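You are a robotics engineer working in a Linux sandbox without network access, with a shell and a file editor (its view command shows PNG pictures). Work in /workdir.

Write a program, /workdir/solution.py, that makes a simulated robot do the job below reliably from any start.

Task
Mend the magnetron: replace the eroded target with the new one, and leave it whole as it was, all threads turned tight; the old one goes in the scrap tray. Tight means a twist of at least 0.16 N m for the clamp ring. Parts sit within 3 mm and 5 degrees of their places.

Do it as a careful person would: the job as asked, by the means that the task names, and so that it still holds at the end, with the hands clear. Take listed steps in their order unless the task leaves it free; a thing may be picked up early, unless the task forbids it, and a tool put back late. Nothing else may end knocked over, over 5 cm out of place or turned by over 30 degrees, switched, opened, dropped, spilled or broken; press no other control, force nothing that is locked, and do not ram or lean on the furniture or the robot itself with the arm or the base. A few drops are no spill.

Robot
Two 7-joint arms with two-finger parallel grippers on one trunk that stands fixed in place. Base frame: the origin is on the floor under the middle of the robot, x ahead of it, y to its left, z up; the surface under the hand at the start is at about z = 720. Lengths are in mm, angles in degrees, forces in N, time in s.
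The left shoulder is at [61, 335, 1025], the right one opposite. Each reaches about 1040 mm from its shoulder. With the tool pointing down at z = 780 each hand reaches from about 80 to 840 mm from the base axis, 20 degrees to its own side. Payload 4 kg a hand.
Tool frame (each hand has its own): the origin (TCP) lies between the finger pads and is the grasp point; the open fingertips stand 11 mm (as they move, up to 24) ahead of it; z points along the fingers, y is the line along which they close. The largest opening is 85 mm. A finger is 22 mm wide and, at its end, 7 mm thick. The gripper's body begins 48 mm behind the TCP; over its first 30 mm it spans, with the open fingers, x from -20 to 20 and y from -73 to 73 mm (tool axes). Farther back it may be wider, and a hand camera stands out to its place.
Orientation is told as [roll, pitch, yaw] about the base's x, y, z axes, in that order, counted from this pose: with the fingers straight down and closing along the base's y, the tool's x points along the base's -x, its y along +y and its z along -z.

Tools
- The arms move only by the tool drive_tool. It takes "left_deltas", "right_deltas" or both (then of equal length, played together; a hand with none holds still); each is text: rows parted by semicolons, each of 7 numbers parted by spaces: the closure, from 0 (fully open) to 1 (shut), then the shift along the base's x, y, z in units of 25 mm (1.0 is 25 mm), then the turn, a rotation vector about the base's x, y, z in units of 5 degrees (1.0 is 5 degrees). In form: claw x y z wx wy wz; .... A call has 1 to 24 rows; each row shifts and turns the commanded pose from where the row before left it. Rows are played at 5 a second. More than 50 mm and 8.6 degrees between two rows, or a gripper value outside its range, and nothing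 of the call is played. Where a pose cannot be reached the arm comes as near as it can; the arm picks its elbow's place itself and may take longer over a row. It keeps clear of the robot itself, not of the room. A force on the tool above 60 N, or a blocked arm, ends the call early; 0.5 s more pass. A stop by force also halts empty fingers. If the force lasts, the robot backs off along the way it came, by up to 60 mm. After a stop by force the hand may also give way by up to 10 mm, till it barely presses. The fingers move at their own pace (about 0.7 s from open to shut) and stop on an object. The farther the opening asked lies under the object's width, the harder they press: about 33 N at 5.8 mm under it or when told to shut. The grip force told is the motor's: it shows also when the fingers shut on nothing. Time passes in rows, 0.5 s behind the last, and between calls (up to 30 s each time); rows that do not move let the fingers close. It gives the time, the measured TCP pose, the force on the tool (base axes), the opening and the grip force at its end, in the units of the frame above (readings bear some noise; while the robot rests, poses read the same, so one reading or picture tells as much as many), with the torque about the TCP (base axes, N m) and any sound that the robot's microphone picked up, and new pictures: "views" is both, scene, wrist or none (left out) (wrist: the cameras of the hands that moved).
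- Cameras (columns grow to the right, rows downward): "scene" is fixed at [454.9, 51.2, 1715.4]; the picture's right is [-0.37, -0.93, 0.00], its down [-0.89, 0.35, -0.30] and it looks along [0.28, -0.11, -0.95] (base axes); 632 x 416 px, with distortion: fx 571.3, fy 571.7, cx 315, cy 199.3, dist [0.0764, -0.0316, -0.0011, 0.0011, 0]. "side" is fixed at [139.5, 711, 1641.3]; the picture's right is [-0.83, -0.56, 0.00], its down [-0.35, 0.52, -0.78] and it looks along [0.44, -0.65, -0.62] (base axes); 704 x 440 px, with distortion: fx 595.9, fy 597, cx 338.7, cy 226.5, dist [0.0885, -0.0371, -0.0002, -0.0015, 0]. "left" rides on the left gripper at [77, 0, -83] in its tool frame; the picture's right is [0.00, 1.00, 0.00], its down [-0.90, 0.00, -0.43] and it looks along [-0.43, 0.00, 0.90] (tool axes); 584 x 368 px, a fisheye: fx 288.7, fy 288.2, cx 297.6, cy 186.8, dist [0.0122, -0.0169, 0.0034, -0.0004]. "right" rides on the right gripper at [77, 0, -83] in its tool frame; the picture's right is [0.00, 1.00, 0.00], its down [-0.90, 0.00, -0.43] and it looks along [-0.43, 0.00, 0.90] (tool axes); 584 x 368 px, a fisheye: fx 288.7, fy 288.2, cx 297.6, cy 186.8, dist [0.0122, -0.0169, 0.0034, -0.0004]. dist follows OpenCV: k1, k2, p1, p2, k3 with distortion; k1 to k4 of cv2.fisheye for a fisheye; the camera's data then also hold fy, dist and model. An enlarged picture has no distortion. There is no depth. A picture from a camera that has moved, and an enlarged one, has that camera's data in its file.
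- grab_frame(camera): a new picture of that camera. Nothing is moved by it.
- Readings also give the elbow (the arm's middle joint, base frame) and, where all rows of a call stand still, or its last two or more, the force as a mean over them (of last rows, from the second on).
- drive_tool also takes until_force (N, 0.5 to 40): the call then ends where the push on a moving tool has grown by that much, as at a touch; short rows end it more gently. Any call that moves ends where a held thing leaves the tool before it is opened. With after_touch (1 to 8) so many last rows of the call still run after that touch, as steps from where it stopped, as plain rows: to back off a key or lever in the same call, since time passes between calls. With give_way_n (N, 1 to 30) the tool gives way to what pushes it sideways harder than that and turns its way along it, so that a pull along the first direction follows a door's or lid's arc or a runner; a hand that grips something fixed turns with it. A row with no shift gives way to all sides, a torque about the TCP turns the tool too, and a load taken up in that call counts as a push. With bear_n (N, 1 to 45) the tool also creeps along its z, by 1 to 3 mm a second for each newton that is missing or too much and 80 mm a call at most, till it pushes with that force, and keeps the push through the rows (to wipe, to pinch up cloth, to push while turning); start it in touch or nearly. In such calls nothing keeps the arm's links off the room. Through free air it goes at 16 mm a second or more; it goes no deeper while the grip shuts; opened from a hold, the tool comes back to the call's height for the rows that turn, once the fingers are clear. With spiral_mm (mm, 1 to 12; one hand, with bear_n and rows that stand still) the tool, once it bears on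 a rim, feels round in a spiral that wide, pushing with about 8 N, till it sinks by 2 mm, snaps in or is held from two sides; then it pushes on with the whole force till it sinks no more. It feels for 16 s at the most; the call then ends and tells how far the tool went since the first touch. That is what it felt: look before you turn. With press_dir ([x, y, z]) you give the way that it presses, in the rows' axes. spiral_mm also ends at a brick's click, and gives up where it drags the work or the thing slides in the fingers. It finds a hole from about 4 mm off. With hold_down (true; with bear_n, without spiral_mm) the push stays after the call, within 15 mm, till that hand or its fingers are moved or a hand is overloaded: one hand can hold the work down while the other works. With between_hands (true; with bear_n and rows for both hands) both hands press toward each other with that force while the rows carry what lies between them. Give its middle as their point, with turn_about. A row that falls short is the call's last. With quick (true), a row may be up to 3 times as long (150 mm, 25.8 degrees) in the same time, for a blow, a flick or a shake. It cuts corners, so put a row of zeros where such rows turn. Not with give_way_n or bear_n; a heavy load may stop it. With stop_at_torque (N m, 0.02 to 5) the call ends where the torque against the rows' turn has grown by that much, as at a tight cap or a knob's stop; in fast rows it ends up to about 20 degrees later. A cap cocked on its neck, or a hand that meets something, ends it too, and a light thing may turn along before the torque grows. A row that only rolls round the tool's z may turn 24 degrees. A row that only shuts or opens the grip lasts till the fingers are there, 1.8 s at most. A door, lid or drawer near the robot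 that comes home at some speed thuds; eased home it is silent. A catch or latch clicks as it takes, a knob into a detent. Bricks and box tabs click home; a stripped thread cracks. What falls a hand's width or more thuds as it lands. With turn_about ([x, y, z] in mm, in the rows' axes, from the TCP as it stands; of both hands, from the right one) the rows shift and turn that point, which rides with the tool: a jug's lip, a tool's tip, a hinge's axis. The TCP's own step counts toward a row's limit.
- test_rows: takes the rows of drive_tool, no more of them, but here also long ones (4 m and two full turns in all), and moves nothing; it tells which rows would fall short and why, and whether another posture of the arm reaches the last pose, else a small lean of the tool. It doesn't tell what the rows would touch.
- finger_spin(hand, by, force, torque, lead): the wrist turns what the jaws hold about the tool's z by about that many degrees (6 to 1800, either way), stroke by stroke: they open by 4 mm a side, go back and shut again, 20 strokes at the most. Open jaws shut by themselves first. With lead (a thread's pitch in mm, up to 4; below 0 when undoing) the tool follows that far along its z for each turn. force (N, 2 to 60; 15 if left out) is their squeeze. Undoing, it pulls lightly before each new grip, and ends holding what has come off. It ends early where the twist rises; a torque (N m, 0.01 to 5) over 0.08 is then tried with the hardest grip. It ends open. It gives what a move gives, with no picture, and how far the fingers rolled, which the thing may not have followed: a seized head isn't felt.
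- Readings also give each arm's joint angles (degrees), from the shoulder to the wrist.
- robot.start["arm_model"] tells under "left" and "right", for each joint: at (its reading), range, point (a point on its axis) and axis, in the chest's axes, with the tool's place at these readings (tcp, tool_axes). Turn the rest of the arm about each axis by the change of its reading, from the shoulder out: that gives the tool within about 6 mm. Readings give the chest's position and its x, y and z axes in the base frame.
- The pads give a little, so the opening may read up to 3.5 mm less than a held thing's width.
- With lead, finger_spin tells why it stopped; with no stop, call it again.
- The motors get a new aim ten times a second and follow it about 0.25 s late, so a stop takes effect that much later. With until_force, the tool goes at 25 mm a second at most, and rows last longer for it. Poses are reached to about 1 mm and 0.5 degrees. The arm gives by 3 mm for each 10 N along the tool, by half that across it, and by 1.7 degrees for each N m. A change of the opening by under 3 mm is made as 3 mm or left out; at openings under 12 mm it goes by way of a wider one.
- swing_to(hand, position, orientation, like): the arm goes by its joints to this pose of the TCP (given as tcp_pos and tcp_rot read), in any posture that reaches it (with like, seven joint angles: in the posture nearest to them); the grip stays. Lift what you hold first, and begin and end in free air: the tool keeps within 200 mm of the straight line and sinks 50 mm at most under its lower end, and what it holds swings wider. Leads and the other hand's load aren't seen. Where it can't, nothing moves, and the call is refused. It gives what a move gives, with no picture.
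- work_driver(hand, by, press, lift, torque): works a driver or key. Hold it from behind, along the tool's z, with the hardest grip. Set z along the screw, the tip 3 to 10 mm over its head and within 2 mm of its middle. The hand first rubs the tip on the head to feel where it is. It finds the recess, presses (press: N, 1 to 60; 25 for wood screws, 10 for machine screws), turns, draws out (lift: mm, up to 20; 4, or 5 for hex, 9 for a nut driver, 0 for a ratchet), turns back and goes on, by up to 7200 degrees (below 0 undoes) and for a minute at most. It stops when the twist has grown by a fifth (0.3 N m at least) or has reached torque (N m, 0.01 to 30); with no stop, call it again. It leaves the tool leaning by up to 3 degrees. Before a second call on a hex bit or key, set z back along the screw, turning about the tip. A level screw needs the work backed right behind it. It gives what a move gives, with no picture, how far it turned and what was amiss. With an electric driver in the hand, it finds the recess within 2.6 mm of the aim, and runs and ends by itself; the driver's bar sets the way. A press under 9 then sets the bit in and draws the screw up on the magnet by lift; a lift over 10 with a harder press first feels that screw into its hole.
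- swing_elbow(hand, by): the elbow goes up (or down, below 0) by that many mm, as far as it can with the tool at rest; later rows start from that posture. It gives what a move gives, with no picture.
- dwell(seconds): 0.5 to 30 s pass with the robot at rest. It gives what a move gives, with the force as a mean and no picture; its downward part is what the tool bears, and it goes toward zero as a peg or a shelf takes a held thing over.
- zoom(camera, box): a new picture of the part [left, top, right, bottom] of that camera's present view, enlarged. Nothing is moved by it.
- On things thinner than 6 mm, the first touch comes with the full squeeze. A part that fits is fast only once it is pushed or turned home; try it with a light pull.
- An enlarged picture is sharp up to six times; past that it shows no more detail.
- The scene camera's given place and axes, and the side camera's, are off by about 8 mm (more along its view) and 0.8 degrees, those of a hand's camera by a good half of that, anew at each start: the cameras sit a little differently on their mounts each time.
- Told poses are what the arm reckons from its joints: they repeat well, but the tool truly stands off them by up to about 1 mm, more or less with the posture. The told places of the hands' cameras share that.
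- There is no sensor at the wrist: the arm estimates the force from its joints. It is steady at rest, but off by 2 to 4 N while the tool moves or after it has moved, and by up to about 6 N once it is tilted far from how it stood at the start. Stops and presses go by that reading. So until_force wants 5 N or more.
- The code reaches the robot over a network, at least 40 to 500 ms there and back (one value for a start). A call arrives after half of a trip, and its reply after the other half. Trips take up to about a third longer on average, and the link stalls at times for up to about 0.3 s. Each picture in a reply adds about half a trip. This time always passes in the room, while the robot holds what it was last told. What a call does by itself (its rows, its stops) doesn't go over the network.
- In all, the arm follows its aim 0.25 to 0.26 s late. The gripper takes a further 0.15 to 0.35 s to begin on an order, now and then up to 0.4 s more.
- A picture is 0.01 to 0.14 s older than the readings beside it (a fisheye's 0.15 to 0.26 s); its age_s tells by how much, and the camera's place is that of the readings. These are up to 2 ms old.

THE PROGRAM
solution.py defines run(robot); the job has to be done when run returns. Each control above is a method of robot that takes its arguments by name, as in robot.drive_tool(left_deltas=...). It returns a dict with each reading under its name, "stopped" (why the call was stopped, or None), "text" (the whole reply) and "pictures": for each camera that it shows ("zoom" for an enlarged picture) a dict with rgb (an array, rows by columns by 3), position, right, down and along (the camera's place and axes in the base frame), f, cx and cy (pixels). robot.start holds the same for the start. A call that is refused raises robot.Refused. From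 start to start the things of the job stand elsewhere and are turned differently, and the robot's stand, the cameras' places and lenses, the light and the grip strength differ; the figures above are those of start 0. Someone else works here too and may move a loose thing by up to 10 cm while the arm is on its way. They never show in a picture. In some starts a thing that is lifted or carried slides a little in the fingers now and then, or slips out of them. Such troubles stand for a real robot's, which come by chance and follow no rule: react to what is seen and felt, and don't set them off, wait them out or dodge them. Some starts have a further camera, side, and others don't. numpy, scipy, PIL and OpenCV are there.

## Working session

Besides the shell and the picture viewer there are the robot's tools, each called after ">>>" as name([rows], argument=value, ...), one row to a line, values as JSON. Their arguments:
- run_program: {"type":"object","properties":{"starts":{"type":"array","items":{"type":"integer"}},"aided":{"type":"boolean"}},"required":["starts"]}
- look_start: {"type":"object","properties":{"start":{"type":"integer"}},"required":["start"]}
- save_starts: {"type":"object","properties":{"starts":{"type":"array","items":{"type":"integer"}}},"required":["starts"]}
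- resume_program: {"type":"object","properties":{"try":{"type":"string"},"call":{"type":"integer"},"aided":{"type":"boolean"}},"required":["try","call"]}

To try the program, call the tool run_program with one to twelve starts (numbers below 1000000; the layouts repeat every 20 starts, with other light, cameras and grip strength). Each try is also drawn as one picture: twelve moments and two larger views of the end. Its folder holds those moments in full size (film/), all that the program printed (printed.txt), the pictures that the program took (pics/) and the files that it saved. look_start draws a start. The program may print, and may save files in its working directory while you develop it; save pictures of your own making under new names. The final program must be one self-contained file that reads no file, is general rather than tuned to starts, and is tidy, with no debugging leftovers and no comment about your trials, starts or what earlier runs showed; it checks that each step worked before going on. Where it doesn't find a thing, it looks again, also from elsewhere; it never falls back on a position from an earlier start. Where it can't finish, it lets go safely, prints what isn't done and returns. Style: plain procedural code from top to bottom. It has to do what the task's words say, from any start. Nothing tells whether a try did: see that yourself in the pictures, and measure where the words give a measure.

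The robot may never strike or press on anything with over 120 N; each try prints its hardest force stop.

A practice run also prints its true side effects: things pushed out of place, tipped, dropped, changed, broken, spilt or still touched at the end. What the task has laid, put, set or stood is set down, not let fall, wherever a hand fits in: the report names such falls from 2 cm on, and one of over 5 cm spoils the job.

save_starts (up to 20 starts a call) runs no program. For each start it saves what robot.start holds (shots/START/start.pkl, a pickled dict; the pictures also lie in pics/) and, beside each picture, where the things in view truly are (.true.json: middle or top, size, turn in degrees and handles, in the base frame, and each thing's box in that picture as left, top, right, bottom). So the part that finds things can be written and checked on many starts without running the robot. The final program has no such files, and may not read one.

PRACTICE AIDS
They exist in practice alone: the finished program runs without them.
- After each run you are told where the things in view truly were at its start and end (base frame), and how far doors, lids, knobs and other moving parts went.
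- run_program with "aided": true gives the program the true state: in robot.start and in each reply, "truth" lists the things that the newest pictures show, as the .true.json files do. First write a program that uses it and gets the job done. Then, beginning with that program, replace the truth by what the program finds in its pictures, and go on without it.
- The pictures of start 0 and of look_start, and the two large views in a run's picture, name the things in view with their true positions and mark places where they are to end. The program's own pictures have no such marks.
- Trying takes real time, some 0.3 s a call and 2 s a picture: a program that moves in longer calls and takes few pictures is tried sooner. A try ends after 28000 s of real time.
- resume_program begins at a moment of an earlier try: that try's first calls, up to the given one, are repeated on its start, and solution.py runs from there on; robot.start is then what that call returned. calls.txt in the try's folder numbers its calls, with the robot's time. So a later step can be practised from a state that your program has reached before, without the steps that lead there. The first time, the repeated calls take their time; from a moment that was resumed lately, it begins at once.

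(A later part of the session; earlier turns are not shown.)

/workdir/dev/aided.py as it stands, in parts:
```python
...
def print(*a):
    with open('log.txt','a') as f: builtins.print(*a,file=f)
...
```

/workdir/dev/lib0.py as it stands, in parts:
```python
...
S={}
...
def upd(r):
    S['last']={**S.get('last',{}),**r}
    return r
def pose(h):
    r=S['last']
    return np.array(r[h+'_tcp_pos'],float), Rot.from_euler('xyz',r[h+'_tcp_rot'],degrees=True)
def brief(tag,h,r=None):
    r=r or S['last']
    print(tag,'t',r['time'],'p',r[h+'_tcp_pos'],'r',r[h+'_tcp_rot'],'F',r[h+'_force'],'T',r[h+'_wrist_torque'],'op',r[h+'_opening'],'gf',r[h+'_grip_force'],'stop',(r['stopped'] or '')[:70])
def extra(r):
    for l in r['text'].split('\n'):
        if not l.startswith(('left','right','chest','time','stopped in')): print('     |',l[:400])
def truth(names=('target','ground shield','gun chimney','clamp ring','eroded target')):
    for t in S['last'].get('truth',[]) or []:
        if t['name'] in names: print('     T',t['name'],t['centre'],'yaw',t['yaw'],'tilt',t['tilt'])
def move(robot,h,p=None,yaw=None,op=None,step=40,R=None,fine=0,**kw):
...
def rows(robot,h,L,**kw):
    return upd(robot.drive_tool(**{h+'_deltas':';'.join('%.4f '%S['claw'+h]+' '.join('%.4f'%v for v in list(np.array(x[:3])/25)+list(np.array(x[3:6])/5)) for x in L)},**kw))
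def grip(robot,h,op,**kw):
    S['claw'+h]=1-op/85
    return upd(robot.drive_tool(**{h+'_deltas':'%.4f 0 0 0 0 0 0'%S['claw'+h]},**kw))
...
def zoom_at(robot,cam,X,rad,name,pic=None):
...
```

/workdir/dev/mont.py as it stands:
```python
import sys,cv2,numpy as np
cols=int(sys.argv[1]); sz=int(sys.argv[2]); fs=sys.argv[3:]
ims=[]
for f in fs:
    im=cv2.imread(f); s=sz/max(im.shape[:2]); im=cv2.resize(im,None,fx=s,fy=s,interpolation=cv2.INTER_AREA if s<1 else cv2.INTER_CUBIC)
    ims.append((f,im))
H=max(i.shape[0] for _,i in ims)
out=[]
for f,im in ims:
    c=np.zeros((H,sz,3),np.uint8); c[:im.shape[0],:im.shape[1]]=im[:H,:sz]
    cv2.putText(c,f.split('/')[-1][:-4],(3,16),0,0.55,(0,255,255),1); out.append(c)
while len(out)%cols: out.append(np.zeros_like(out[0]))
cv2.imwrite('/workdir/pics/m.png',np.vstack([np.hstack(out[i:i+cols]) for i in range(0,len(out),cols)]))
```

>>> run_program(starts=[0,4,5,6,7,8,9,10,11,12,13,14], aided=true)

```text
start 0: the program ran to its end; ended at 411 s after 193 calls; force stops 0; side effects: none; picture: runs/011_start0/film.png
truly, at the start (base frame, mm): target middle [590.0, -210.0, 748.0], turned -90.0 degrees; ground shield middle [600.0, -40.0, 775.0], turned -90.0 degrees; gun chimney middle [600.0, -40.0, 815.0], turned -90.0 degrees; clamp ring middle [600.0, -40.0, 784.0], turned -90.0 degrees; eroded target middle [600.0, -40.0, 786.0], turned -90.0 degrees; scrap top [746.0, -127.0, 724.0], turned -90.0 degrees; coated wafer middle [555.0, -450.0, 755.0], turned 0.0 degrees; dummy wafer middle [585.0, -450.0, 755.0], turned 0.0 degrees; baffle disc middle [615.0, -450.0, 755.0], turned 0.0 degrees; thumb nut middle [555.0, 310.0, 726.0], turned -90.0 degrees; coated wafer middle [645.0, -450.0,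 755.0], turned 0.0 degrees; coated wafer middle [675.0, -450.0, 755.0], turned 0.0 degrees; thumb nut middle [555.0, 375.0, 726.0], turned -90.0 degrees
truly, at the end (base frame, mm): target middle [599.0, -40.0, 786.0], turned -90.0 degrees; ground shield middle [600.0, -40.0, 775.0], turned -90.0 degrees; gun chimney middle [600.0, -40.0, 815.0], turned -90.0 degrees; clamp ring middle [600.0, -40.0, 784.0], turned -39.0 degrees; eroded target middle [746.0, -127.0, 728.0], turned -90.0 degrees; scrap top [746.0, -127.0, 724.0], turned -90.0 degrees; scrap tray middle [746.0, -127.0, 732.0], turned -90.0 degrees; magnetron leaflet middle [938.0, -27.0, 853.0], turned -97.0 degrees; thumb nut middle [555.0, 375.0, 726.0], turned -90.0 degrees; ceramic insulator middle [555.0, 445.0, 729.0], turned -90.0 degrees; thumb nut middle [555.0, 310.0, 726.0], turned -90.0 degrees; ceramic insulator middle [555.0, 505.0, 729.0], turned -90.0 degrees; emitter block middle [630.0, 455.0, 727.0], turned -86.0 degrees; water cap middle [640.0, 340.0, 731.0], turned -90.0 degrees; dummy wafer middle [585.0, -450.0, 755.0], turned 0.0 degrees; baffle disc middle [615.0, -450.0, 755.0], turned 0.0 degrees

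start 4: the program ran to its end; ended at 376 s after 177 calls; force stops 0; side effects: none; picture: runs/011_start4/film.png
truly, at the start (base frame, mm): target middle [590.0, -210.0, 748.0], turned -90.0 degrees; ground shield middle [600.0, -40.0, 775.0], turned -90.0 degrees; gun chimney middle [600.0, -40.0, 815.0], turned -90.0 degrees; clamp ring middle [600.0, -40.0, 784.0], turned -90.0 degrees; eroded target middle [600.0, -40.0, 786.0], turned -90.0 degrees; scrap top [707.0, 108.0, 724.0], turned -80.0 degrees; coated wafer middle [555.0, -450.0, 755.0], turned 0.0 degrees; dummy wafer middle [585.0, -450.0, 755.0], turned 0.0 degrees; baffle disc middle [615.0, -450.0, 755.0], turned 0.0 degrees; coated wafer middle [645.0, -450.0, 755.0], turned 0.0 degrees; coated wafer middle [675.0, -450.0, 755.0], turned 0.0 degrees; thumb nut middle [555.0, 310.0, 726.0], turned -90.0 degrees
truly, at the end (base frame, mm): target middle [600.0, -40.0, 786.0], turned -90.0 degrees; ground shield middle [601.0, -40.0, 775.0], turned -90.0 degrees; gun chimney middle [600.0, -40.0, 815.0], turned -90.0 degrees; clamp ring middle [600.0, -40.0, 784.0], turned -40.0 degrees; eroded target middle [707.0, 108.0, 728.0], turned -90.0 degrees; scrap top [707.0, 108.0, 724.0], turned -80.0 degrees; scrap tray middle [707.0, 108.0, 732.0], turned -80.0 degrees; magnetron leaflet middle [910.0, 84.0, 853.0], turned -96.0 degrees; thumb nut middle [555.0, 375.0, 726.0], turned -90.0 degrees; ceramic insulator middle [555.0, 445.0, 729.0], turned -90.0 degrees; thumb nut middle [555.0, 310.0, 726.0], turned -90.0 degrees; ceramic insulator middle [555.0, 505.0, 729.0], turned -90.0 degrees; emitter block middle [630.0, 455.0, 727.0], turned -86.0 degrees; water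 cap middle [640.0, 340.0, 731.0], turned -90.0 degrees; dummy wafer middle [585.0, -450.0, 755.0], turned 0.0 degrees; baffle disc middle [615.0, -450.0, 755.0], turned 0.0 degrees

start 5: the program ran to its end; ended at 360 s after 174 calls; force stops 0; side effects: none; picture: runs/011_start5/film.png
truly, at the start (base frame, mm): target middle [640.0, -260.0, 748.0], turned -90.0 degrees; ground shield middle [650.0, -90.0, 775.0], turned -90.0 degrees; gun chimney middle [650.0, -90.0, 815.0], turned -90.0 degrees; clamp ring middle [650.0, -90.0, 784.0], turned -90.0 degrees; eroded target middle [650.0, -90.0, 786.0], turned -90.0 degrees; scrap top [752.0, -174.0, 724.0], turned -118.0 degrees; coated wafer middle [605.0, -500.0, 755.0], turned 0.0 degrees; dummy wafer middle [635.0, -500.0, 755.0], turned 0.0 degrees; baffle disc middle [665.0, -500.0, 755.0], turned 0.0 degrees; coated wafer middle [695.0, -500.0, 755.0], turned 0.0 degrees; thumb nut middle [605.0, 260.0, 726.0], turned -90.0 degrees
truly, at the end (base frame, mm): target middle [650.0, -90.0, 786.0], turned -90.0 degrees; ground shield middle [651.0, -90.0, 775.0], turned -90.0 degrees; gun chimney middle [650.0, -90.0, 815.0], turned -90.0 degrees; clamp ring middle [650.0, -90.0, 784.0], turned -41.0 degrees; eroded target middle [752.0, -175.0, 728.0], turned -90.0 degrees; scrap top [752.0, -174.0, 724.0], turned -118.0 degrees; scrap tray middle [752.0, -174.0, 732.0], turned -118.0 degrees; magnetron leaflet middle [958.0, 4.0, 853.0], turned -90.0 degrees; ceramic insulator middle [605.0, 395.0, 729.0], turned -90.0 degrees; ceramic insulator middle [605.0, 455.0, 729.0], turned -90.0 degrees; thumb nut middle [605.0, 325.0, 726.0], turned -90.0 degrees; thumb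 nut middle [605.0, 260.0, 726.0], turned -90.0 degrees; water cap middle [690.0, 290.0, 731.0], turned -90.0 degrees; emitter block middle [680.0, 405.0, 727.0], turned -86.0 degrees; baffle disc middle [665.0, -500.0, 755.0], turned 0.0 degrees; dummy wafer middle [635.0, -500.0, 755.0], turned 0.0 degrees

start 6: the program ran to its end; ended at 315 s after 172 calls; force stops 0; side effects: none; picture: runs/011_start6/film.png
truly, at the start (base frame, mm): target middle [590.0, -110.0, 748.0], turned -90.0 degrees; ground shield middle [600.0, 60.0, 775.0], turned -90.0 degrees; gun chimney middle [600.0, 60.0, 815.0], turned -90.0 degrees; clamp ring middle [600.0, 60.0, 784.0], turned -90.0 degrees; eroded target middle [600.0, 60.0, 786.0], turned -90.0 degrees; scrap top [552.0, 247.0, 724.0], turned -73.0 degrees; scrap tray middle [552.0, 247.0, 732.0], turned -73.0 degrees; thumb nut middle [555.0, 410.0, 726.0], turned -90.0 degrees; thumb nut middle [555.0, 475.0, 726.0], turned -90.0 degrees; water cap middle [640.0, 440.0, 731.0], turned -90.0 degrees; ceramic insulator middle [555.0, 545.0, 729.0], turned -90.0 degrees; coated wafer middle [555.0, -350.0, 755.0], turned 0.0 degrees; dummy wafer middle [585.0, -350.0, 755.0], turned 0.0 degrees
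truly, at the end (base frame, mm): target middle [600.0, 60.0, 786.0], turned -90.0 degrees; ground shield middle [600.0, 59.0, 775.0], turned -90.0 degrees; gun chimney middle [600.0, 60.0, 815.0], turned -90.0 degrees; clamp ring middle [600.0, 60.0, 784.0], turned -40.0 degrees; eroded target middle [552.0, 247.0, 728.0], turned -90.0 degrees; scrap top [552.0, 247.0, 724.0], turned -73.0 degrees; scrap tray middle [552.0, 247.0, 732.0], turned -73.0 degrees; coated wafer middle [555.0, -350.0, 755.0], turned 0.0 degrees; magnetron leaflet middle [909.0, -52.0, 853.0], turned -75.0 degrees; dummy wafer middle [585.0, -350.0, 755.0], turned 0.0 degrees; baffle disc middle [615.0, -350.0, 755.0], turned 0.0 degrees; coated wafer middle [645.0, -350.0, 755.0], turned 0.0 degrees; thumb nut middle [555.0, 410.0, 726.0], turned -90.0 degrees; coated wafer middle [675.0, -350.0, 755.0], turned 0.0 degrees; water cap middle [640.0, 440.0, 731.0], turned -90.0 degrees; thumb nut middle [555.0, 475.0, 726.0], turned -90.0 degrees

start 7: the program ran to its end; ended at 340 s after 172 calls; force stops 0; side effects: none; picture: runs/011_start7/film.png
truly, at the start (base frame, mm): target middle [640.0, -110.0, 748.0], turned -90.0 degrees; ground shield middle [650.0, 60.0, 775.0], turned -90.0 degrees; gun chimney middle [650.0, 60.0, 815.0], turned -90.0 degrees; clamp ring middle [650.0, 60.0, 784.0], turned -90.0 degrees; eroded target middle [650.0, 60.0, 786.0], turned -90.0 degrees; scrap top [731.0, 208.0, 724.0], turned -83.0 degrees; coated wafer middle [605.0, -350.0, 755.0], turned 0.0 degrees; dummy wafer middle [635.0, -350.0, 755.0], turned 0.0 degrees; baffle disc middle [665.0, -350.0, 755.0], turned 0.0 degrees; coated wafer middle [695.0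, -350.0, 755.0], turned 0.0 degrees; coated wafer middle [725.0, -350.0, 755.0], turned 0.0 degrees; thumb nut middle [605.0, 410.0, 726.0], turned -90.0 degrees; thumb nut middle [605.0, 475.0, 726.0], turned -90.0 degrees
truly, at the end (base frame, mm): target middle [650.0, 60.0, 786.0], turned -90.0 degrees; ground shield middle [651.0, 60.0, 775.0], turned -90.0 degrees; gun chimney middle [650.0, 60.0, 815.0], turned -90.0 degrees; clamp ring middle [650.0, 60.0, 784.0], turned -39.0 degrees; eroded target middle [732.0, 208.0, 728.0], turned -90.0 degrees; scrap top [731.0, 208.0, 724.0], turned -83.0 degrees; scrap tray middle [731.0, 208.0, 732.0], turned -83.0 degrees; magnetron leaflet middle [954.0, -16.0, 853.0], turned -75.0 degrees; coated wafer middle [605.0, -350.0, 755.0], turned 0.0 degrees; dummy wafer middle [635.0, -350.0, 755.0], turned 0.0 degrees; thumb nut middle [605.0, 410.0, 726.0], turned -90.0 degrees; baffle disc middle [665.0, -350.0, 755.0], turned 0.0 degrees; water cap middle [690.0, 440.0, 731.0], turned -90.0 degrees; coated wafer middle [695.0, -350.0, 755.0], turned 0.0 degrees; coated wafer middle [725.0, -350.0, 755.0], turned 0.0 degrees; thumb nut middle [605.0, 475.0, 726.0], turned -90.0 degrees

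start 8: the program ran to its end; ended at 337 s after 184 calls; force stops 0; side effects: none; picture: runs/011_start8/film.png
truly, at the start (base frame, mm): target middle [590.0, -210.0, 748.0], turned -90.0 degrees; ground shield middle [600.0, -40.0, 775.0], turned -90.0 degrees; gun chimney middle [600.0, -40.0, 815.0], turned -90.0 degrees; clamp ring middle [600.0, -40.0, 784.0], turned -90.0 degrees; eroded target middle [600.0, -40.0, 786.0], turned -90.0 degrees; scrap top [545.0, 179.0, 724.0], turned -81.0 degrees; coated wafer middle [555.0, -450.0, 755.0], turned 0.0 degrees; dummy wafer middle [585.0, -450.0, 755.0], turned 0.0 degrees; baffle disc middle [615.0, -450.0, 755.0], turned 0.0 degrees; scrap tray middle [545.0, 179.0, 732.0], turned -81.0 degrees; coated wafer middle [645.0, -450.0, 755.0], turned 0.0 degrees; coated wafer middle [675.0, -450.0, 755.0], turned 0.0 degrees; thumb nut middle [555.0, 310.0, 726.0], turned -90.0 degrees; thumb nut middle [555.0, 375.0, 726.0], turned -90.0 degrees; water cap middle [640.0, 340.0, 731.0], turned -90.0 degrees
truly, at the end (base frame, mm): target middle [600.0, -40.0, 786.0], turned -90.0 degrees; ground shield middle [600.0, -40.0, 775.0], turned -90.0 degrees; gun chimney middle [601.0, -40.0, 815.0], turned -90.0 degrees; clamp ring middle [600.0, -40.0, 784.0], turned -37.0 degrees; eroded target middle [546.0, 180.0, 728.0], turned -90.0 degrees; scrap top [545.0, 179.0, 724.0], turned -81.0 degrees; scrap tray middle [545.0, 179.0, 732.0], turned -81.0 degrees; magnetron leaflet middle [911.0, -109.0, 853.0], turned -69.0 degrees; thumb nut middle [555.0, 375.0, 726.0], turned -90.0 degrees; ceramic insulator middle [555.0, 445.0, 729.0], turned -90.0 degrees; thumb nut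 middle [555.0, 310.0, 726.0], turned -90.0 degrees; ceramic insulator middle [555.0, 505.0, 729.0], turned -90.0 degrees; emitter block middle [630.0, 455.0, 727.0], turned -86.0 degrees; water cap middle [640.0, 340.0, 731.0], turned -90.0 degrees; baffle disc middle [615.0, -450.0, 755.0], turned 0.0 degrees; dummy wafer middle [585.0, -450.0, 755.0], turned 0.0 degrees

start 9: the program ran to its end; ended at 328 s after 172 calls; force stops 0; side effects: none; picture: runs/011_start9/film.png
truly, at the start (base frame, mm): target middle [590.0, -110.0, 748.0], turned -90.0 degrees; ground shield middle [600.0, 60.0, 775.0], turned -90.0 degrees; gun chimney middle [600.0, 60.0, 815.0], turned -90.0 degrees; clamp ring middle [600.0, 60.0, 784.0], turned -90.0 degrees; eroded target middle [600.0, 60.0, 786.0], turned -90.0 degrees; scrap top [588.0, 214.0, 724.0], turned -119.0 degrees; coated wafer middle [555.0, -350.0, 755.0], turned 0.0 degrees; dummy wafer middle [585.0, -350.0, 755.0], turned 0.0 degrees; scrap tray middle [588.0, 214.0, 732.0], turned -119.0 degrees; baffle disc middle [615.0, -350.0, 755.0], turned 0.0 degrees; coated wafer middle [645.0, -350.0, 755.0], turned 0.0 degrees; thumb nut middle [555.0, 410.0, 726.0], turned -90.0 degrees; coated wafer middle [675.0, -350.0, 755.0], turned 0.0 degrees
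truly, at the end (base frame, mm): target middle [600.0, 60.0, 786.0], turned -90.0 degrees; ground shield middle [600.0, 60.0, 775.0], turned -90.0 degrees; gun chimney middle [600.0, 60.0, 815.0], turned -90.0 degrees; clamp ring middle [600.0, 60.0, 784.0], turned -40.0 degrees; eroded target middle [588.0, 214.0, 728.0], turned -90.0 degrees; scrap top [588.0, 214.0, 724.0], turned -119.0 degrees; scrap tray middle [588.0, 214.0, 732.0], turned -119.0 degrees; magnetron leaflet middle [870.0, -66.0, 853.0], turned -99.0 degrees; coated wafer middle [555.0, -350.0, 755.0], turned 0.0 degrees; dummy wafer middle [585.0, -350.0, 755.0], turned 0.0 degrees; baffle disc middle [615.0, -350.0, 755.0], turned 0.0 degrees; coated wafer middle [645.0, -350.0, 755.0], turned 0.0 degrees; thumb nut middle [555.0, 410.0, 726.0], turned -90.0 degrees; coated wafer middle [675.0, -350.0, 755.0], turned 0.0 degrees; water cap middle [640.0, 440.0, 731.0], turned -90.0 degrees; thumb nut middle [555.0, 475.0, 726.0], turned -90.0 degrees

start 10: the program ran to its end; ended at 329 s after 173 calls; force stops 0; side effects: none; picture: runs/011_start10/film.png
truly, at the start (base frame, mm): target middle [640.0, -110.0, 748.0], turned -90.0 degrees; ground shield middle [650.0, 60.0, 775.0], turned -90.0 degrees; gun chimney middle [650.0, 60.0, 815.0], turned -90.0 degrees; clamp ring middle [650.0, 60.0, 784.0], turned -90.0 degrees; eroded target middle [650.0, 60.0, 786.0], turned -90.0 degrees; scrap top [679.0, 222.0, 724.0], turned -107.0 degrees; coated wafer middle [605.0, -350.0, 755.0], turned 0.0 degrees; thumb nut middle [605.0, 410.0, 726.0], turned -90.0 degrees; dummy wafer middle [635.0, -350.0, 755.0], turned 0.0 degrees; scrap tray middle [679.0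, 222.0, 732.0], turned -107.0 degrees; baffle disc middle [665.0, -350.0, 755.0], turned 0.0 degrees; coated wafer middle [695.0, -350.0, 755.0], turned 0.0 degrees; thumb nut middle [605.0, 475.0, 726.0], turned -90.0 degrees; water cap middle [690.0, 440.0, 731.0], turned -90.0 degrees; coated wafer middle [725.0, -350.0, 755.0], turned 0.0 degrees; ceramic insulator middle [605.0, 545.0, 729.0], turned -90.0 degrees
truly, at the end (base frame, mm): target middle [650.0, 60.0, 786.0], turned -90.0 degrees; ground shield middle [650.0, 59.0, 775.0], turned -90.0 degrees; gun chimney middle [651.0, 60.0, 815.0], turned -90.0 degrees; clamp ring middle [650.0, 60.0, 784.0], turned -39.0 degrees; eroded target middle [679.0, 220.0, 728.0], turned -92.0 degrees; scrap top [679.0, 222.0, 724.0], turned -107.0 degrees; scrap tray middle [679.0, 222.0, 732.0], turned -107.0 degrees; magnetron leaflet middle [923.0, 86.0, 853.0], turned -84.0 degrees; coated wafer middle [605.0, -350.0, 755.0], turned 0.0 degrees; dummy wafer middle [635.0, -350.0, 755.0], turned 0.0 degrees; thumb nut middle [605.0, 410.0, 726.0], turned -90.0 degrees; baffle disc middle [665.0, -350.0, 755.0], turned 0.0 degrees; water cap middle [690.0, 440.0, 731.0], turned -90.0 degrees; coated wafer middle [695.0, -350.0, 755.0], turned 0.0 degrees; coated wafer middle [725.0, -350.0, 755.0], turned 0.0 degrees; thumb nut middle [605.0, 475.0, 726.0], turned -90.0 degrees

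start 11: the program ran to its end; ended at 391 s after 192 calls; force stops 0; side effects: none; picture: runs/011_start11/film.png
truly, at the start (base frame, mm): target middle [640.0, -260.0, 748.0], turned -90.0 degrees; ground shield middle [650.0, -90.0, 775.0], turned -90.0 degrees; gun chimney middle [650.0, -90.0, 815.0], turned -90.0 degrees; clamp ring middle [650.0, -90.0, 784.0], turned -90.0 degrees; eroded target middle [650.0, -90.0, 786.0], turned -90.0 degrees; scrap top [664.0, 78.0, 724.0], turned -83.0 degrees; thumb nut middle [605.0, 260.0, 726.0], turned -90.0 degrees; scrap tray middle [664.0, 78.0, 732.0], turned -83.0 degrees; thumb nut middle [605.0, 325.0, 726.0], turned -90.0 degrees; water cap middle [690.0, 290.0, 731.0], turned -90.0 degrees; ceramic insulator middle [605.0, 395.0, 729.0], turned -90.0 degrees; coated wafer middle [605.0, -500.0, 755.0], turned 0.0 degrees; emitter block middle [680.0, 405.0, 727.0], turned -86.0 degrees; dummy wafer middle [635.0, -500.0, 755.0], turned 0.0 degrees; ceramic insulator middle [605.0, 455.0, 729.0], turned -90.0 degrees; baffle disc middle [665.0, -500.0, 755.0], turned 0.0 degrees
truly, at the end (base frame, mm): target middle [650.0, -90.0, 786.0], turned -90.0 degrees; ground shield middle [650.0, -90.0, 775.0], turned -90.0 degrees; gun chimney middle [650.0, -90.0, 815.0], turned -90.0 degrees; clamp ring middle [650.0, -90.0, 784.0], turned -38.0 degrees; eroded target middle [664.0, 77.0, 728.0], turned -86.0 degrees; scrap top [664.0, 78.0, 724.0], turned -83.0 degrees; scrap tray middle [664.0, 78.0, 732.0], turned -83.0 degrees; magnetron leaflet middle [937.0, -229.0, 853.0], turned -77.0 degrees; ceramic insulator middle [605.0, 395.0, 729.0], turned -90.0 degrees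; ceramic insulator middle [605.0, 455.0, 729.0], turned -90.0 degrees; thumb nut middle [605.0, 325.0, 726.0], turned -90.0 degrees; thumb nut middle [605.0, 260.0, 726.0], turned -90.0 degrees; water cap middle [690.0, 290.0, 731.0], turned -90.0 degrees; emitter block middle [680.0, 405.0, 727.0], turned -86.0 degrees; dummy wafer middle [635.0, -500.0, 755.0], turned 0.0 degrees; baffle disc middle [665.0, -500.0, 755.0], turned 0.0 degrees

start 12: the program ran to its end; ended at 43 s after 28 calls; force stops 0; side effects: sg chimney is still touched; picture: runs/011_start12/film.png
truly, at the start (base frame, mm): target middle [540.0, -210.0, 748.0], turned -90.0 degrees; ground shield middle [550.0, -40.0, 775.0], turned -90.0 degrees; gun chimney middle [550.0, -40.0, 815.0], turned -90.0 degrees; clamp ring middle [550.0, -40.0, 784.0], turned -90.0 degrees; eroded target middle [550.0, -40.0, 786.0], turned -90.0 degrees; scrap top [477.0, 132.0, 724.0], turned -120.0 degrees; scrap tray middle [477.0, 132.0, 732.0], turned -120.0 degrees; thumb nut middle [505.0, 310.0, 726.0], turned -90.0 degrees; thumb nut middle [505.0, 375.0, 726.0], turned -90.0 degrees; water cap middle [590.0, 340.0, 731.0], turned -90.0 degrees; coated wafer middle [505.0, -450.0, 755.0], turned 0.0 degrees; dummy wafer middle [535.0, -450.0, 755.0], turned 0.0 degrees
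truly, at the end (base frame, mm): target middle [540.0, -210.0, 748.0], turned -90.0 degrees; ground shield middle [550.0, -40.0, 775.0], turned -90.0 degrees; gun chimney middle [467.0, 307.0, 746.0], turned 19.0 degrees; clamp ring middle [550.0, -40.0, 784.0], turned -90.0 degrees; eroded target middle [550.0, -40.0, 786.0], turned -90.0 degrees; scrap top [477.0, 132.0, 724.0], turned -120.0 degrees; thumb nut middle [505.0, 310.0, 726.0], turned -90.0 degrees; thumb nut middle [505.0, 375.0, 726.0], turned -90.0 degrees; scrap tray middle [477.0, 132.0, 732.0], turned -120.0 degrees; water cap middle [590.0, 340.0, 731.0], turned -90.0 degrees; ceramic insulator middle [505.0, 445.0, 729.0], turned -90.0 degrees; emitter block middle [580.0, 455.0, 727.0], turned -86.0 degrees; ceramic insulator middle [505.0, 505.0, 729.0], turned -90.0 degrees; pole piece middle [705.0, 425.0, 758.0], turned 90.0 degrees; pole piece middle [705.0, 495.0, 758.0], turned -90.0 degrees

start 13: the program ran to its end; ended at 377 s after 172 calls; force stops 0; side effects: none; picture: runs/011_start13/film.png
truly, at the start (base frame, mm): target middle [590.0, -110.0, 748.0], turned -90.0 degrees; ground shield middle [600.0, 60.0, 775.0], turned -90.0 degrees; gun chimney middle [600.0, 60.0, 815.0], turned -90.0 degrees; clamp ring middle [600.0, 60.0, 784.0], turned -90.0 degrees; eroded target middle [600.0, 60.0, 786.0], turned -90.0 degrees; scrap top [601.0, 276.0, 724.0], turned -126.0 degrees; scrap tray middle [601.0, 276.0, 732.0], turned -126.0 degrees; thumb nut middle [555.0, 410.0, 726.0], turned -90.0 degrees; thumb nut middle [555.0, 475.0, 726.0], turned -90.0 degrees; water cap middle [640.0, 440.0, 731.0], turned -90.0 degrees; ceramic insulator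 middle [555.0, 545.0, 729.0], turned -90.0 degrees; coated wafer middle [555.0, -350.0, 755.0], turned 0.0 degrees
truly, at the end (base frame, mm): target middle [600.0, 61.0, 786.0], turned -90.0 degrees; ground shield middle [599.0, 60.0, 775.0], turned -90.0 degrees; gun chimney middle [600.0, 60.0, 815.0], turned -90.0 degrees; clamp ring middle [600.0, 60.0, 784.0], turned -37.0 degrees; eroded target middle [602.0, 277.0, 728.0], turned -90.0 degrees; scrap top [601.0, 276.0, 724.0], turned -126.0 degrees; scrap tray middle [601.0, 276.0, 732.0], turned -126.0 degrees; magnetron leaflet middle [881.0, -21.0, 853.0], turned -85.0 degrees; coated wafer middle [555.0, -350.0, 755.0], turned 0.0 degrees; dummy wafer middle [585.0, -350.0, 755.0], turned 0.0 degrees; baffle disc middle [615.0, -350.0, 755.0], turned 0.0 degrees; coated wafer middle [645.0, -350.0, 755.0], turned 0.0 degrees; thumb nut middle [555.0, 410.0, 726.0], turned -90.0 degrees; coated wafer middle [675.0, -350.0, 755.0], turned 0.0 degrees; water cap middle [640.0, 440.0, 731.0], turned -90.0 degrees; thumb nut middle [555.0, 475.0, 726.0], turned -90.0 degrees

start 14: the program ran to its end; ended at 183 s after 95 calls; force stops 0; side effects: none; picture: runs/011_start14/film.png
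truly, at the start (base frame, mm): target middle [640.0, -160.0, 748.0], turned -90.0 degrees; ground shield middle [650.0, 10.0, 775.0], turned -90.0 degrees; gun chimney middle [650.0, 10.0, 815.0], turned -90.0 degrees; clamp ring middle [650.0, 10.0, 784.0], turned -90.0 degrees; eroded target middle [650.0, 10.0, 786.0], turned -90.0 degrees; scrap top [622.0, 181.0, 724.0], turned -87.0 degrees; scrap tray middle [622.0, 181.0, 732.0], turned -87.0 degrees
truly, at the end (base frame, mm):
```

```bash
cd /workdir; for d in $(ls -d runs/011*); do echo == $d; grep -e SL -e MOVED -e FAIL -e DONE -e '->' -e missed -e spiral -e 'held thing' -e 'fingers rolled' $d/log.txt | cut -c1-200; done
```

```text
== runs/011_start0
  spiral dz 2.3
['time: 345.3', 'fingers rolled: 121.0', 'strokes: 3', 'stopped: the twist at the wrist rose to the torque asked for']
DONE 410.5
== runs/011_start10
SLID eroded target [1.  0.1 3.2] tilt 3
['time: 276.0', 'fingers rolled: 120.0', 'strokes: 3', 'stopped: the twist at the wrist rose to the torque asked for']
DONE 328.4
== runs/011_start11
SLID clamp ring [-0.1  0.1 -5.7] tilt 1
['time: 330.4', 'fingers rolled: 120.0', 'strokes: 3', 'stopped: the twist at the wrist rose to the torque asked for']
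DONE 390.9
== runs/011_start12
  stop     r t 30.6 p [319.8, -39.9, 840.3] r [0.1, 0.1, -0.1] F [-0.6, 0.2, -0.1] Tz -0.05 op 42.8 j7 91.1 stopped in row 1 (right hand): the held thing left the tool; the commanded pose is now the
SLIP gun chimney lower height of foot 89 from gun [-230.    0.]
   -> gun chimney [467.0, 308.0, 746.0] yaw 19.0 tilt 85 rel gun [-83. 348.]
FAIL
== runs/011_start13
['time: 312.9', 'fingers rolled: 119.0', 'strokes: 3', 'stopped: the twist at the wrist rose to the torque asked for']
DONE 375.7
== runs/011_start14
  stop     r t 138.6 p [522.7, 69.0, 820.7] r [0.1, -0.1, 0.2] F [0.2, 0.0, 0.5] Tz -0.1 op 39.1 j7 116.0 stopped in row 10 (right hand): the held thing left the tool; the commanded pose is now th
SLIP clamp ring carry height of foot 78 from gun [-127.   59.]
   -> clamp ring [650.0, 10.0, 784.0] yaw -90.0 tilt 0 rel gun [0. 0.]
missed     r t 156.3 p [649.6, 9.7, 797.2] r [0.1, -0.1, 0.1] F [0.4, -0.5, 1.7] Tz -0.36 op 42.8 j7 134.9 
missed     r t 168.7 p [649.5, 9.7, 797.2] r [0.1, -0.1, 0.1] F [-0.7, -2.1, 1.4] Tz 0.11 op 42.8 j7 134.6 
missed     r t 180.6 p [649.4, 9.7, 797.9] r [0.0, 0.0, 0.1] F [0.1, 1.5, 2.1] Tz -0.05 op 42.8 j7 134.8 
FAIL
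== runs/011_start4
['time: 311.7', 'fingers rolled: 122.0', 'strokes: 3', 'stopped: the twist at the wrist rose to the torque asked for']
DONE 375.3
== runs/011_start5
['time: 297.9', 'fingers rolled: 120.0', 'strokes: 3', 'stopped: the twist at the wrist rose to the torque asked for']
DONE 359.1
== runs/011_start6
['time: 264.7', 'fingers rolled: 122.0', 'strokes: 3', 'stopped: the twist at the wrist rose to the torque asked for']
DONE 315.0
== runs/011_start7
['time: 283.3', 'fingers rolled: 99.0', 'strokes: 3', 'stopped: the twist at the wrist rose to the torque asked for']
DONE 339.5
== runs/011_start8
MOVED clamp ring [485.  41. 720.] [410.  46. 720.]
['time: 282.1', 'fingers rolled: 119.0', 'strokes: 3', 'stopped: the twist at the wrist rose to the torque asked for']
DONE 336.6
== runs/011_start9
['time: 275.1', 'fingers rolled: 121.0', 'strokes: 3', 'stopped: the twist at the wrist rose to the torque asked for']
DONE 327.8
```

```bash
cd /workdir; ls dev runs/011_start14/film; cat > dev/ds.py <<'E'
import pickle,glob,cv2,numpy as np
def load(f):
    d=pickle.load(open(f,'rb')); p=d['pic']
    p['rgb']=np.ascontiguousarray(cv2.imdecode(p.pop('png'),1)[:,:,::-1]); return d
E
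python3 - <<'E'
import sys; sys.path.insert(0,'/workdir/dev')
from ds import *
k=0
for r in ('011_start12','011_start14'):
    for f in sorted(glob.glob(f'/workdir/runs/{r}/ds_*.pkl')):
        d=load(f)
        if d['tag'].startswith('slip'):
            cv2.imwrite(f'/workdir/pics/s{k}.png',d['pic']['rgb'][:,:,::-1]); k+=1
E
cp runs/011_start14/film/11_*.png pics/s4.png; cp runs/011_start12/film/11_*.png pics/s5.png; python3 dev/mont.py 3 560 pics/s{0,1,5,2,3,4}.png; grep -n -B3 -A3 SLIP runs/011_start14/log.txt | cut -c1-170
```

```text
dev:
aided.py
e1.py
e2.py
e3.py
e4.py
e5.py
e6.py
geo.py
lib0.py
mont.py

runs/011_start14/film:
00_0s.png
01_22s.png
02_35s.png
03_53s.png
04_66s.png
05_87s.png
06_102s.png
07_123s.png
08_139s.png
09_158s.png
10_171s.png
11_183s.png
14-undo       r t 115.8 p [650.2, 9.7, 802.2] r [0.0, 0.1, -5.6] F [0.6, -1.5, 0.6] Tz 0.04 op 49.2 j7 125.4 
15-undo       r t 129.9 p [650.3, 9.8, 804.0] r [0.2, 0.3, -17.9] F [-0.6, 0.1, 0.5] Tz 0.09 op 49.7 j7 117.4 
16-  stop     r t 138.6 p [522.7, 69.0, 820.7] r [0.1, -0.1, 0.2] F [0.2, 0.0, 0.5] Tz -0.1 op 39.1 j7 116.0 stopped in row 10 (right hand): the held thing left the tool;
17:SLIP clamp ring carry height of foot 78 from gun [-127.   59.]
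18-   -> clamp ring [650.0, 10.0, 784.0] yaw -90.0 tilt 0 rel gun [0. 0.]
19-missed     r t 156.3 p [649.6, 9.7, 797.2] r [0.1, -0.1, 0.1] F [0.4, -0.5, 1.7] Tz -0.36 op 42.8 j7 134.9 
20-missed     r t 168.7 p [649.5, 9.7, 797.2] r [0.1, -0.1, 0.1] F [-0.7, -2.1, 1.4] Tz 0.11 op 42.8 j7 134.6 
```

View /workdir/pics/m.png

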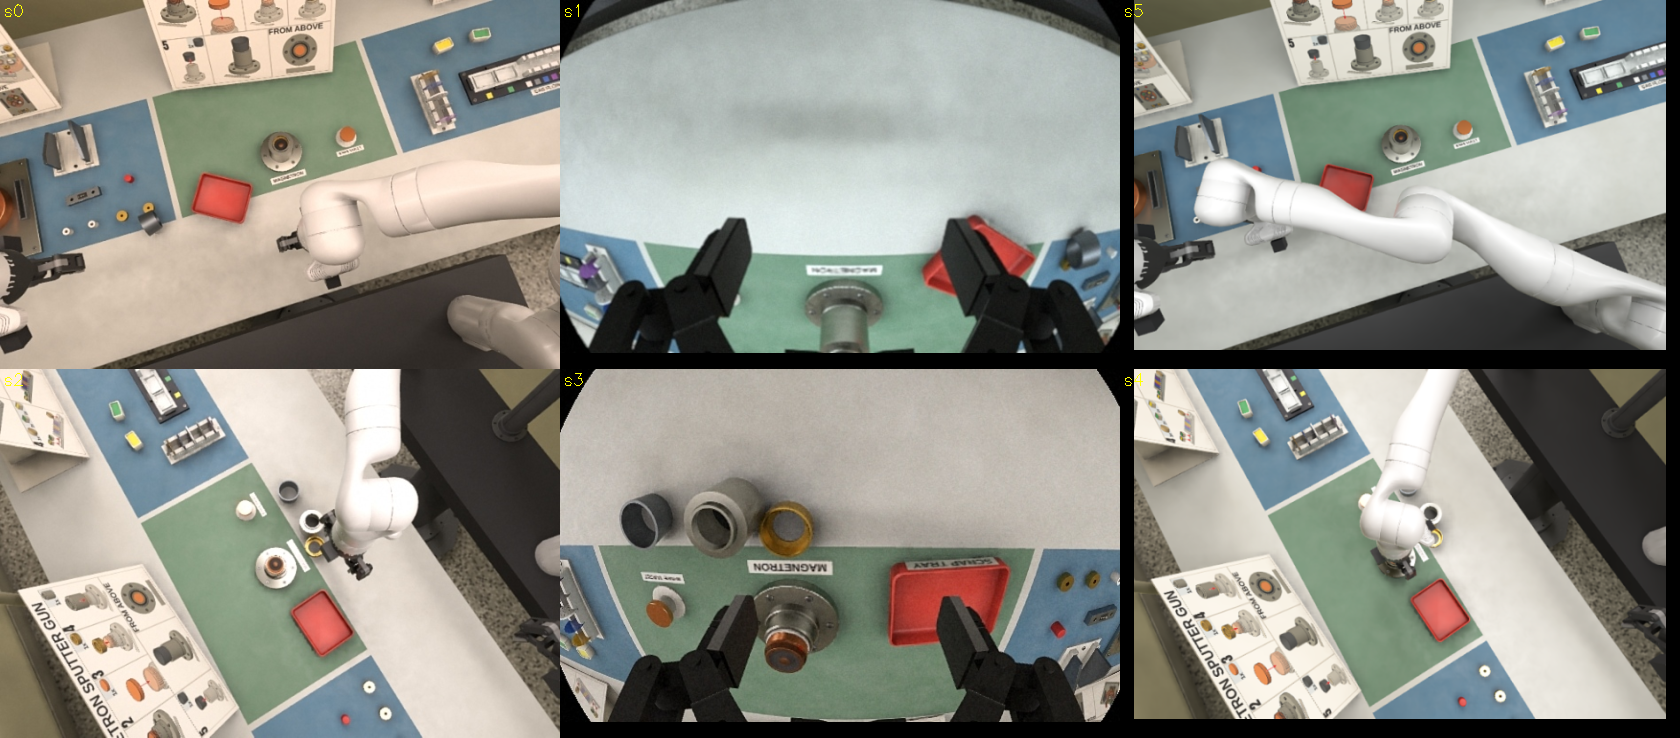

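```bash
cd /workdir; grep -n -B1 finger_spin runs/011_start6/calls.txt; cat > dev/e7.py <<'E'
def run(robot):
    upd(robot.start); h='left'; V=dict(views='wrist')
    S['clawleft']=1
    r=grip(robot,h,0); brief('grip',h)
    for i in range(8):
        r=rows(robot,h,[[0,0,0,0,0,-0.7]]+[[0]*6]*3); brief('cw',h); extra(r)
    for i in range(14):
        r=rows(robot,h,[[0,0,0,0,0,0.7]]+[[0]*6]*3); brief('ccw',h); extra(r)
    zoom_at(robot,h,[600,60,780],50,'t0'); truth(['clamp ring'])
    for tq in (0.6,1.0,2.0):
        r=upd(robot.finger_spin(hand=h,by=90,force=30,lead=2,torque=tq)); brief('spin %s'%tq,h); extra(r)
        zoom_at(robot,h,[600,60,780],50,'t0'); truth(['clamp ring'])
    p,R=pose(h)
    r=move(robot,h,p+[0,0,100],op=85)
    r=upd(robot.swing_to(hand='left',position=[450,100,850],orientation=[0,0,0])); brief('l','left')
    r=upd(robot.swing_to(hand='right',position=[380,-170,850],orientation=[90,0,0])); brief('r','right')
    zoom_at(robot,'right',[420,100,930],170,'h0')
    r=upd(robot.swing_to(hand='left',position=[450,100,850],orientation=[0,0,90])); brief('l','left')
    zoom_at(robot,'right',[450,100,930],170,'h1')
    r=grip(robot,'left',50)
    zoom_at(robot,'right',[450,100,880],90,'h2')
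E
cat dev/lib0.py dev/e7.py > solution.py
```

```text
137-137 246.9 s zoom
138:138 264.7 s finger_spin
```

>>> resume_program(try="011_start6", call=138, aided=true)

```text
start 6: the program ran to its end; ended at 366 s after 45 calls; force stops 0; side effects: none; picture: runs/012_start6/film.png
truly, at the start (base frame, mm): target middle [590.0, -110.0, 748.0], turned -90.0 degrees; ground shield middle [600.0, 60.0, 775.0], turned -90.0 degrees; gun chimney middle [600.0, 60.0, 815.0], turned -90.0 degrees; clamp ring middle [600.0, 60.0, 784.0], turned -90.0 degrees; eroded target middle [600.0, 60.0, 786.0], turned -90.0 degrees; scrap top [552.0, 247.0, 724.0], turned -73.0 degrees; scrap tray middle [552.0, 247.0, 732.0], turned -73.0 degrees; thumb nut middle [555.0, 410.0, 726.0], turned -90.0 degrees; thumb nut middle [555.0, 475.0, 726.0], turned -90.0 degrees; water cap middle [640.0, 440.0, 731.0], turned -90.0 degrees; ceramic insulator middle [555.0, 545.0, 729.0], turned -90.0 degrees; coated wafer middle [555.0, -350.0, 755.0], turned 0.0 degrees; dummy wafer middle [585.0, -350.0, 755.0], turned 0.0 degrees
truly, at the end (base frame, mm): target middle [600.0, 60.0, 786.0], turned -90.0 degrees; ground shield middle [468.0, 12.0, 749.0], turned -90.0 degrees; gun chimney middle [471.0, -94.0, 737.0], turned -90.0 degrees; clamp ring middle [600.0, 60.0, 784.0], turned -40.0 degrees; eroded target middle [552.0, 247.0, 728.0], turned -90.0 degrees; scrap top [552.0, 247.0, 724.0], turned -73.0 degrees; scrap tray middle [552.0, 247.0, 732.0], turned -73.0 degrees; coated wafer middle [555.0, -350.0, 755.0], turned 0.0 degrees; dummy wafer middle [585.0, -350.0, 755.0], turned 0.0 degrees; baffle disc middle [615.0, -350.0, 755.0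], turned 0.0 degrees; coated wafer middle [645.0, -350.0, 755.0], turned 0.0 degrees; thumb nut middle [555.0, 410.0, 726.0], turned -90.0 degrees; coated wafer middle [675.0, -350.0, 755.0], turned 0.0 degrees; water cap middle [640.0, 440.0, 731.0], turned -90.0 degrees; thumb nut middle [555.0, 475.0, 726.0], turned -90.0 degrees
```

```bash
cd /workdir; d=$(ls -d runs/* | tail -1); cat $d/log.txt | sed -e 's/ p \[.*\] r / r /' -e 's/ F \[[^]]*\]//' | cut -c1-170; python3 dev/mont.py 3 584 $d/h{0,1,2}.png
```

```text
grip t 266.5 r [0.0, -0.1, 56.6] T [-0.03, 0.44, -0.18] op 49.6 gf 38.6 stop 
cw t 267.9 r [0.0, -0.1, 56.6] T [-0.04, 0.45, 0.09] op 49.6 gf 38.3 stop 
cw t 269.3 r [0.0, -0.1, 56.4] T [-0.03, 0.41, 0.35] op 49.6 gf 38.6 stop 
cw t 270.6 r [0.0, -0.1, 56.0] T [-0.06, 0.39, 0.52] op 49.6 gf 38.5 stop 
cw t 272.0 r [0.0, -0.1, 55.3] T [0.03, 0.49, 0.69] op 49.6 gf 38.7 stop 
cw t 273.4 r [0.0, -0.1, 54.5] T [-0.08, 0.42, 0.64] op 49.6 gf 38.6 stop 
cw t 274.7 r [0.0, -0.1, 53.7] T [0.08, 0.49, 0.69] op 49.6 gf 39.1 stop 
cw t 276.1 r [0.0, -0.1, 53.0] T [0.11, 0.39, 0.7] op 49.6 gf 38.7 stop 
cw t 277.4 r [0.0, -0.1, 52.1] T [0.01, 0.26, 0.43] op 49.6 gf 38.8 stop 
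ccw t 278.8 r [0.0, -0.1, 52.1] T [0.01, 0.25, 0.23] op 49.6 gf 38.6 stop 
ccw t 280.1 r [0.0, -0.1, 52.2] T [0.01, 0.25, -0.32] op 49.6 gf 38.6 stop 
ccw t 281.5 r [0.0, -0.1, 52.7] T [-0.07, 0.34, -0.36] op 49.6 gf 39.4 stop 
ccw t 282.9 r [0.0, -0.1, 53.2] T [-0.08, 0.34, -0.29] op 49.6 gf 39.0 stop 
ccw t 284.2 r [0.0, -0.1, 54.1] T [-0.09, 0.41, -0.28] op 49.6 gf 38.6 stop 
ccw t 285.6 r [0.0, -0.1, 54.6] T [-0.05, 0.37, -0.27] op 49.6 gf 38.7 stop 
ccw t 287.0 r [0.0, -0.1, 55.5] T [-0.06, 0.2, -0.33] op 49.6 gf 39.0 stop 
ccw t 288.3 r [0.0, -0.1, 56.0] T [-0.16, 0.11, -0.29] op 49.6 gf 38.3 stop 
ccw t 289.7 r [0.0, -0.1, 56.8] T [-0.29, 0.04, -0.27] op 49.6 gf 38.3 stop 
ccw t 291.1 r [0.0, -0.1, 57.4] T [-0.2, 0.06, -0.26] op 49.6 gf 39.2 stop 
ccw t 292.4 r [0.0, -0.1, 58.2] T [-0.18, 0.02, -0.27] op 49.6 gf 39.1 stop 
ccw t 293.8 r [0.0, -0.1, 58.7] T [-0.14, 0.15, -0.23] op 49.6 gf 38.7 stop 
ccw t 295.1 r [0.0, -0.1, 59.7] T [-0.12, 0.16, -0.28] op 49.6 gf 38.1 stop 
ccw t 296.5 r [0.0, -0.1, 60.2] T [-0.1, 0.12, -0.27] op 49.6 gf 39.2 stop 
     T clamp ring [600.0, 60.0, 784.0] yaw -32.0 tilt 0
spin 0.6 t 309.4 r [0.0, -0.1, 40.8] T [-0.12, 0.25, -0.11] op 74.0 gf 0.0 stop the twist at the wrist rose to the torque asked for
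     | fingers rolled: 17.0
     | strokes: 2
     | stopped: the twist at the wrist rose to the torque asked for
     T clamp ring [600.0, 60.0, 784.0] yaw -38.0 tilt 0
spin 1.0 t 326.4 r [0.1, 0.0, 11.7] T [-0.18, 0.37, -0.06] op 74.0 gf 0.1 stop 
     | fingers rolled: 90.0
     | strokes: 2
     T clamp ring [600.0, 60.0, 784.0] yaw -40.0 tilt 0
spin 2.0 t 342.5 r [-0.2, -0.1, -17.1] T [-0.1, 0.28, -0.04] op 74.0 gf 0.0 stop 
     | fingers rolled: 90.0
     | strokes: 2
     T clamp ring [600.0, 60.0, 784.0] yaw -40.0 tilt 0
l t 346.3 r [0.1, 0.0, 0.0] T [0.08, 0.16, -0.14] op 85.2 gf 0.1 stop 
r t 359.8 r [90.0, 0.1, 0.3] T [-0.1, 0.08, -0.11] op 54.4 gf 0.1 stop 
l t 364.0 r [0.1, 0.0, 89.8] T [-0.11, 0.27, -0.03] op 84.8 gf 0.0 stop 
```

View /workdir/pics/m.png

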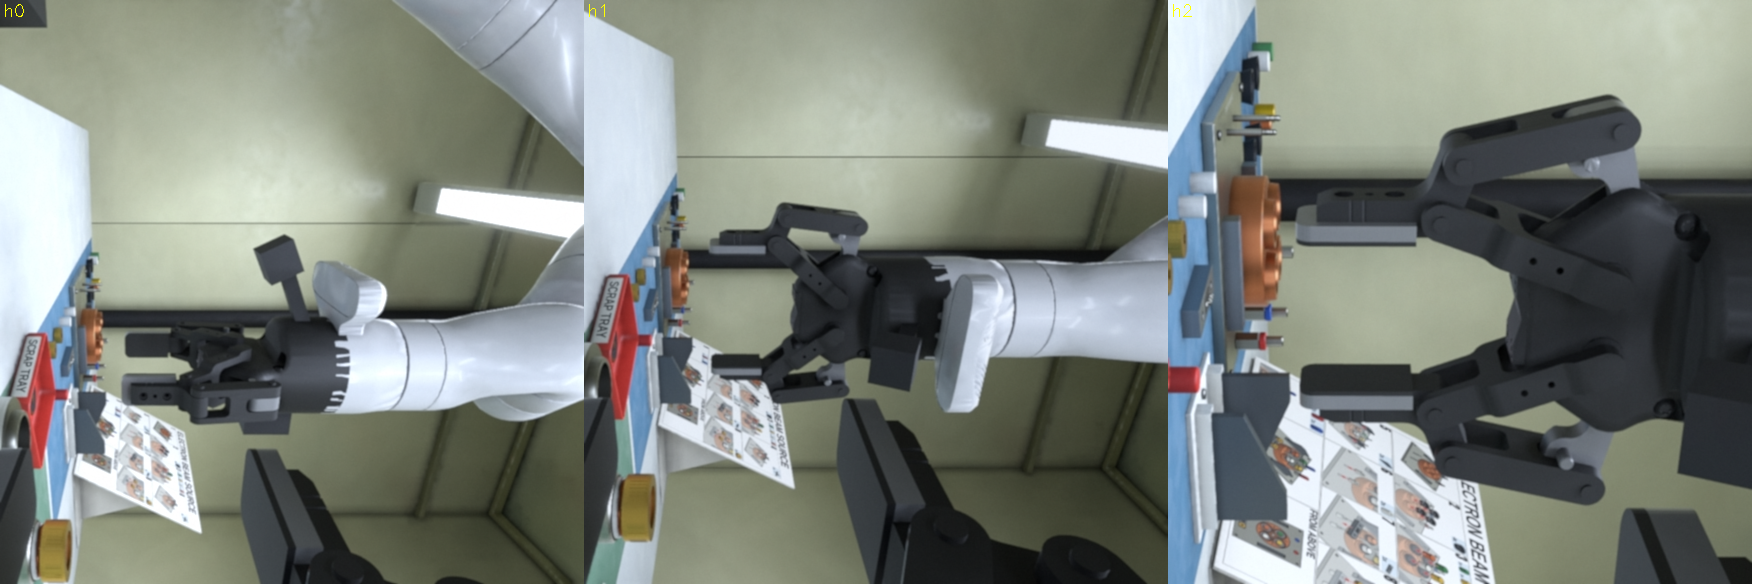

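```bash
cd /workdir; python3 - <<'E'
import pickle,numpy as np
d='runs/012_start6/'
def bp(n,uv,y):
    z,r=pickle.load(open(d+n+'.pkl','rb'))
    out=[]
    for u,v in uv:
        ray=z['along']+z['right']*(u-z['cx'])/z['f']+z['down']*(v-z['cy'])/z['f']
        P=z['position']+ray*(y-z['position'][1])/ray[1]
        out.append(np.round(P-np.array(r['left_tcp_pos']))[[0,2]].tolist())
    return out
print('cam box',bp('h0',[(254,250),(287,236),(303,268),(270,284)],90))
print('white',bp('h0',[(314,268),(322,261),(384,288),(384,305),(360,330)],70))
print('wrist',bp('h0',[(280,320),(280,412),(420,320),(420,410),(560,322),(560,408)],100))
print('open finger',bp('h1',[(710-584,252),(710-584,240),(722-584,231),(765-584,226),(780-584,205),(865-584,213),(793-584,300),(770-584,252)],100))
print('50 finger',bp('h2',[(1298-1168,243),(1298-1168,218),(1318-1168,190),(1420-1168,186),(1445-1168,135),(1630-1168,97),(1508-1168,310),(1417-1168,245),(1520-1168,285),(1440-1168,238)],100))
print('cam y',bp('h1',[(868-584,340),(868-584,385),(912-584,390),(922-584,342)],23),'white y',bp('h1',[(965-584,276),(960-584,412)],40))
E
```

```text
cam box [[-86.0, 79.0], [-95.0, 100.0], [-74.0, 114.0], [-62.0, 93.0]]
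white [[-78.0, 114.0], [-82.0, 119.0], [-65.0, 163.0], [-53.0, 165.0], [-36.0, 152.0]]
wrist [[-33.0, 106.0], [44.0, 115.0], [-33.0, 209.0], [42.0, 228.0], [-31.0, 313.0], [41.0, 339.0]]
open finger [[-39.0, -10.0], [-48.0, -10.0], [-54.0, -2.0], [-58.0, 27.0], [-72.0, 36.0], [-66.0, 93.0], [-4.0, 49.0], [-39.0, 31.0]]
50 finger [[-20.0, -20.0], [-28.0, -20.0], [-38.0, -14.0], [-39.0, 18.0], [-55.0, 25.0], [-67.0, 80.0], [3.0, 47.0], [-19.0, 17.0], [-6.0, 51.0], [-22.0, 25.0]]
cam y [[-10.0, 83.0], [20.0, 86.0], [24.0, 113.0], [-9.0, 114.0]] white y [[-43.0, 140.0], [51.0, 154.0]]
```

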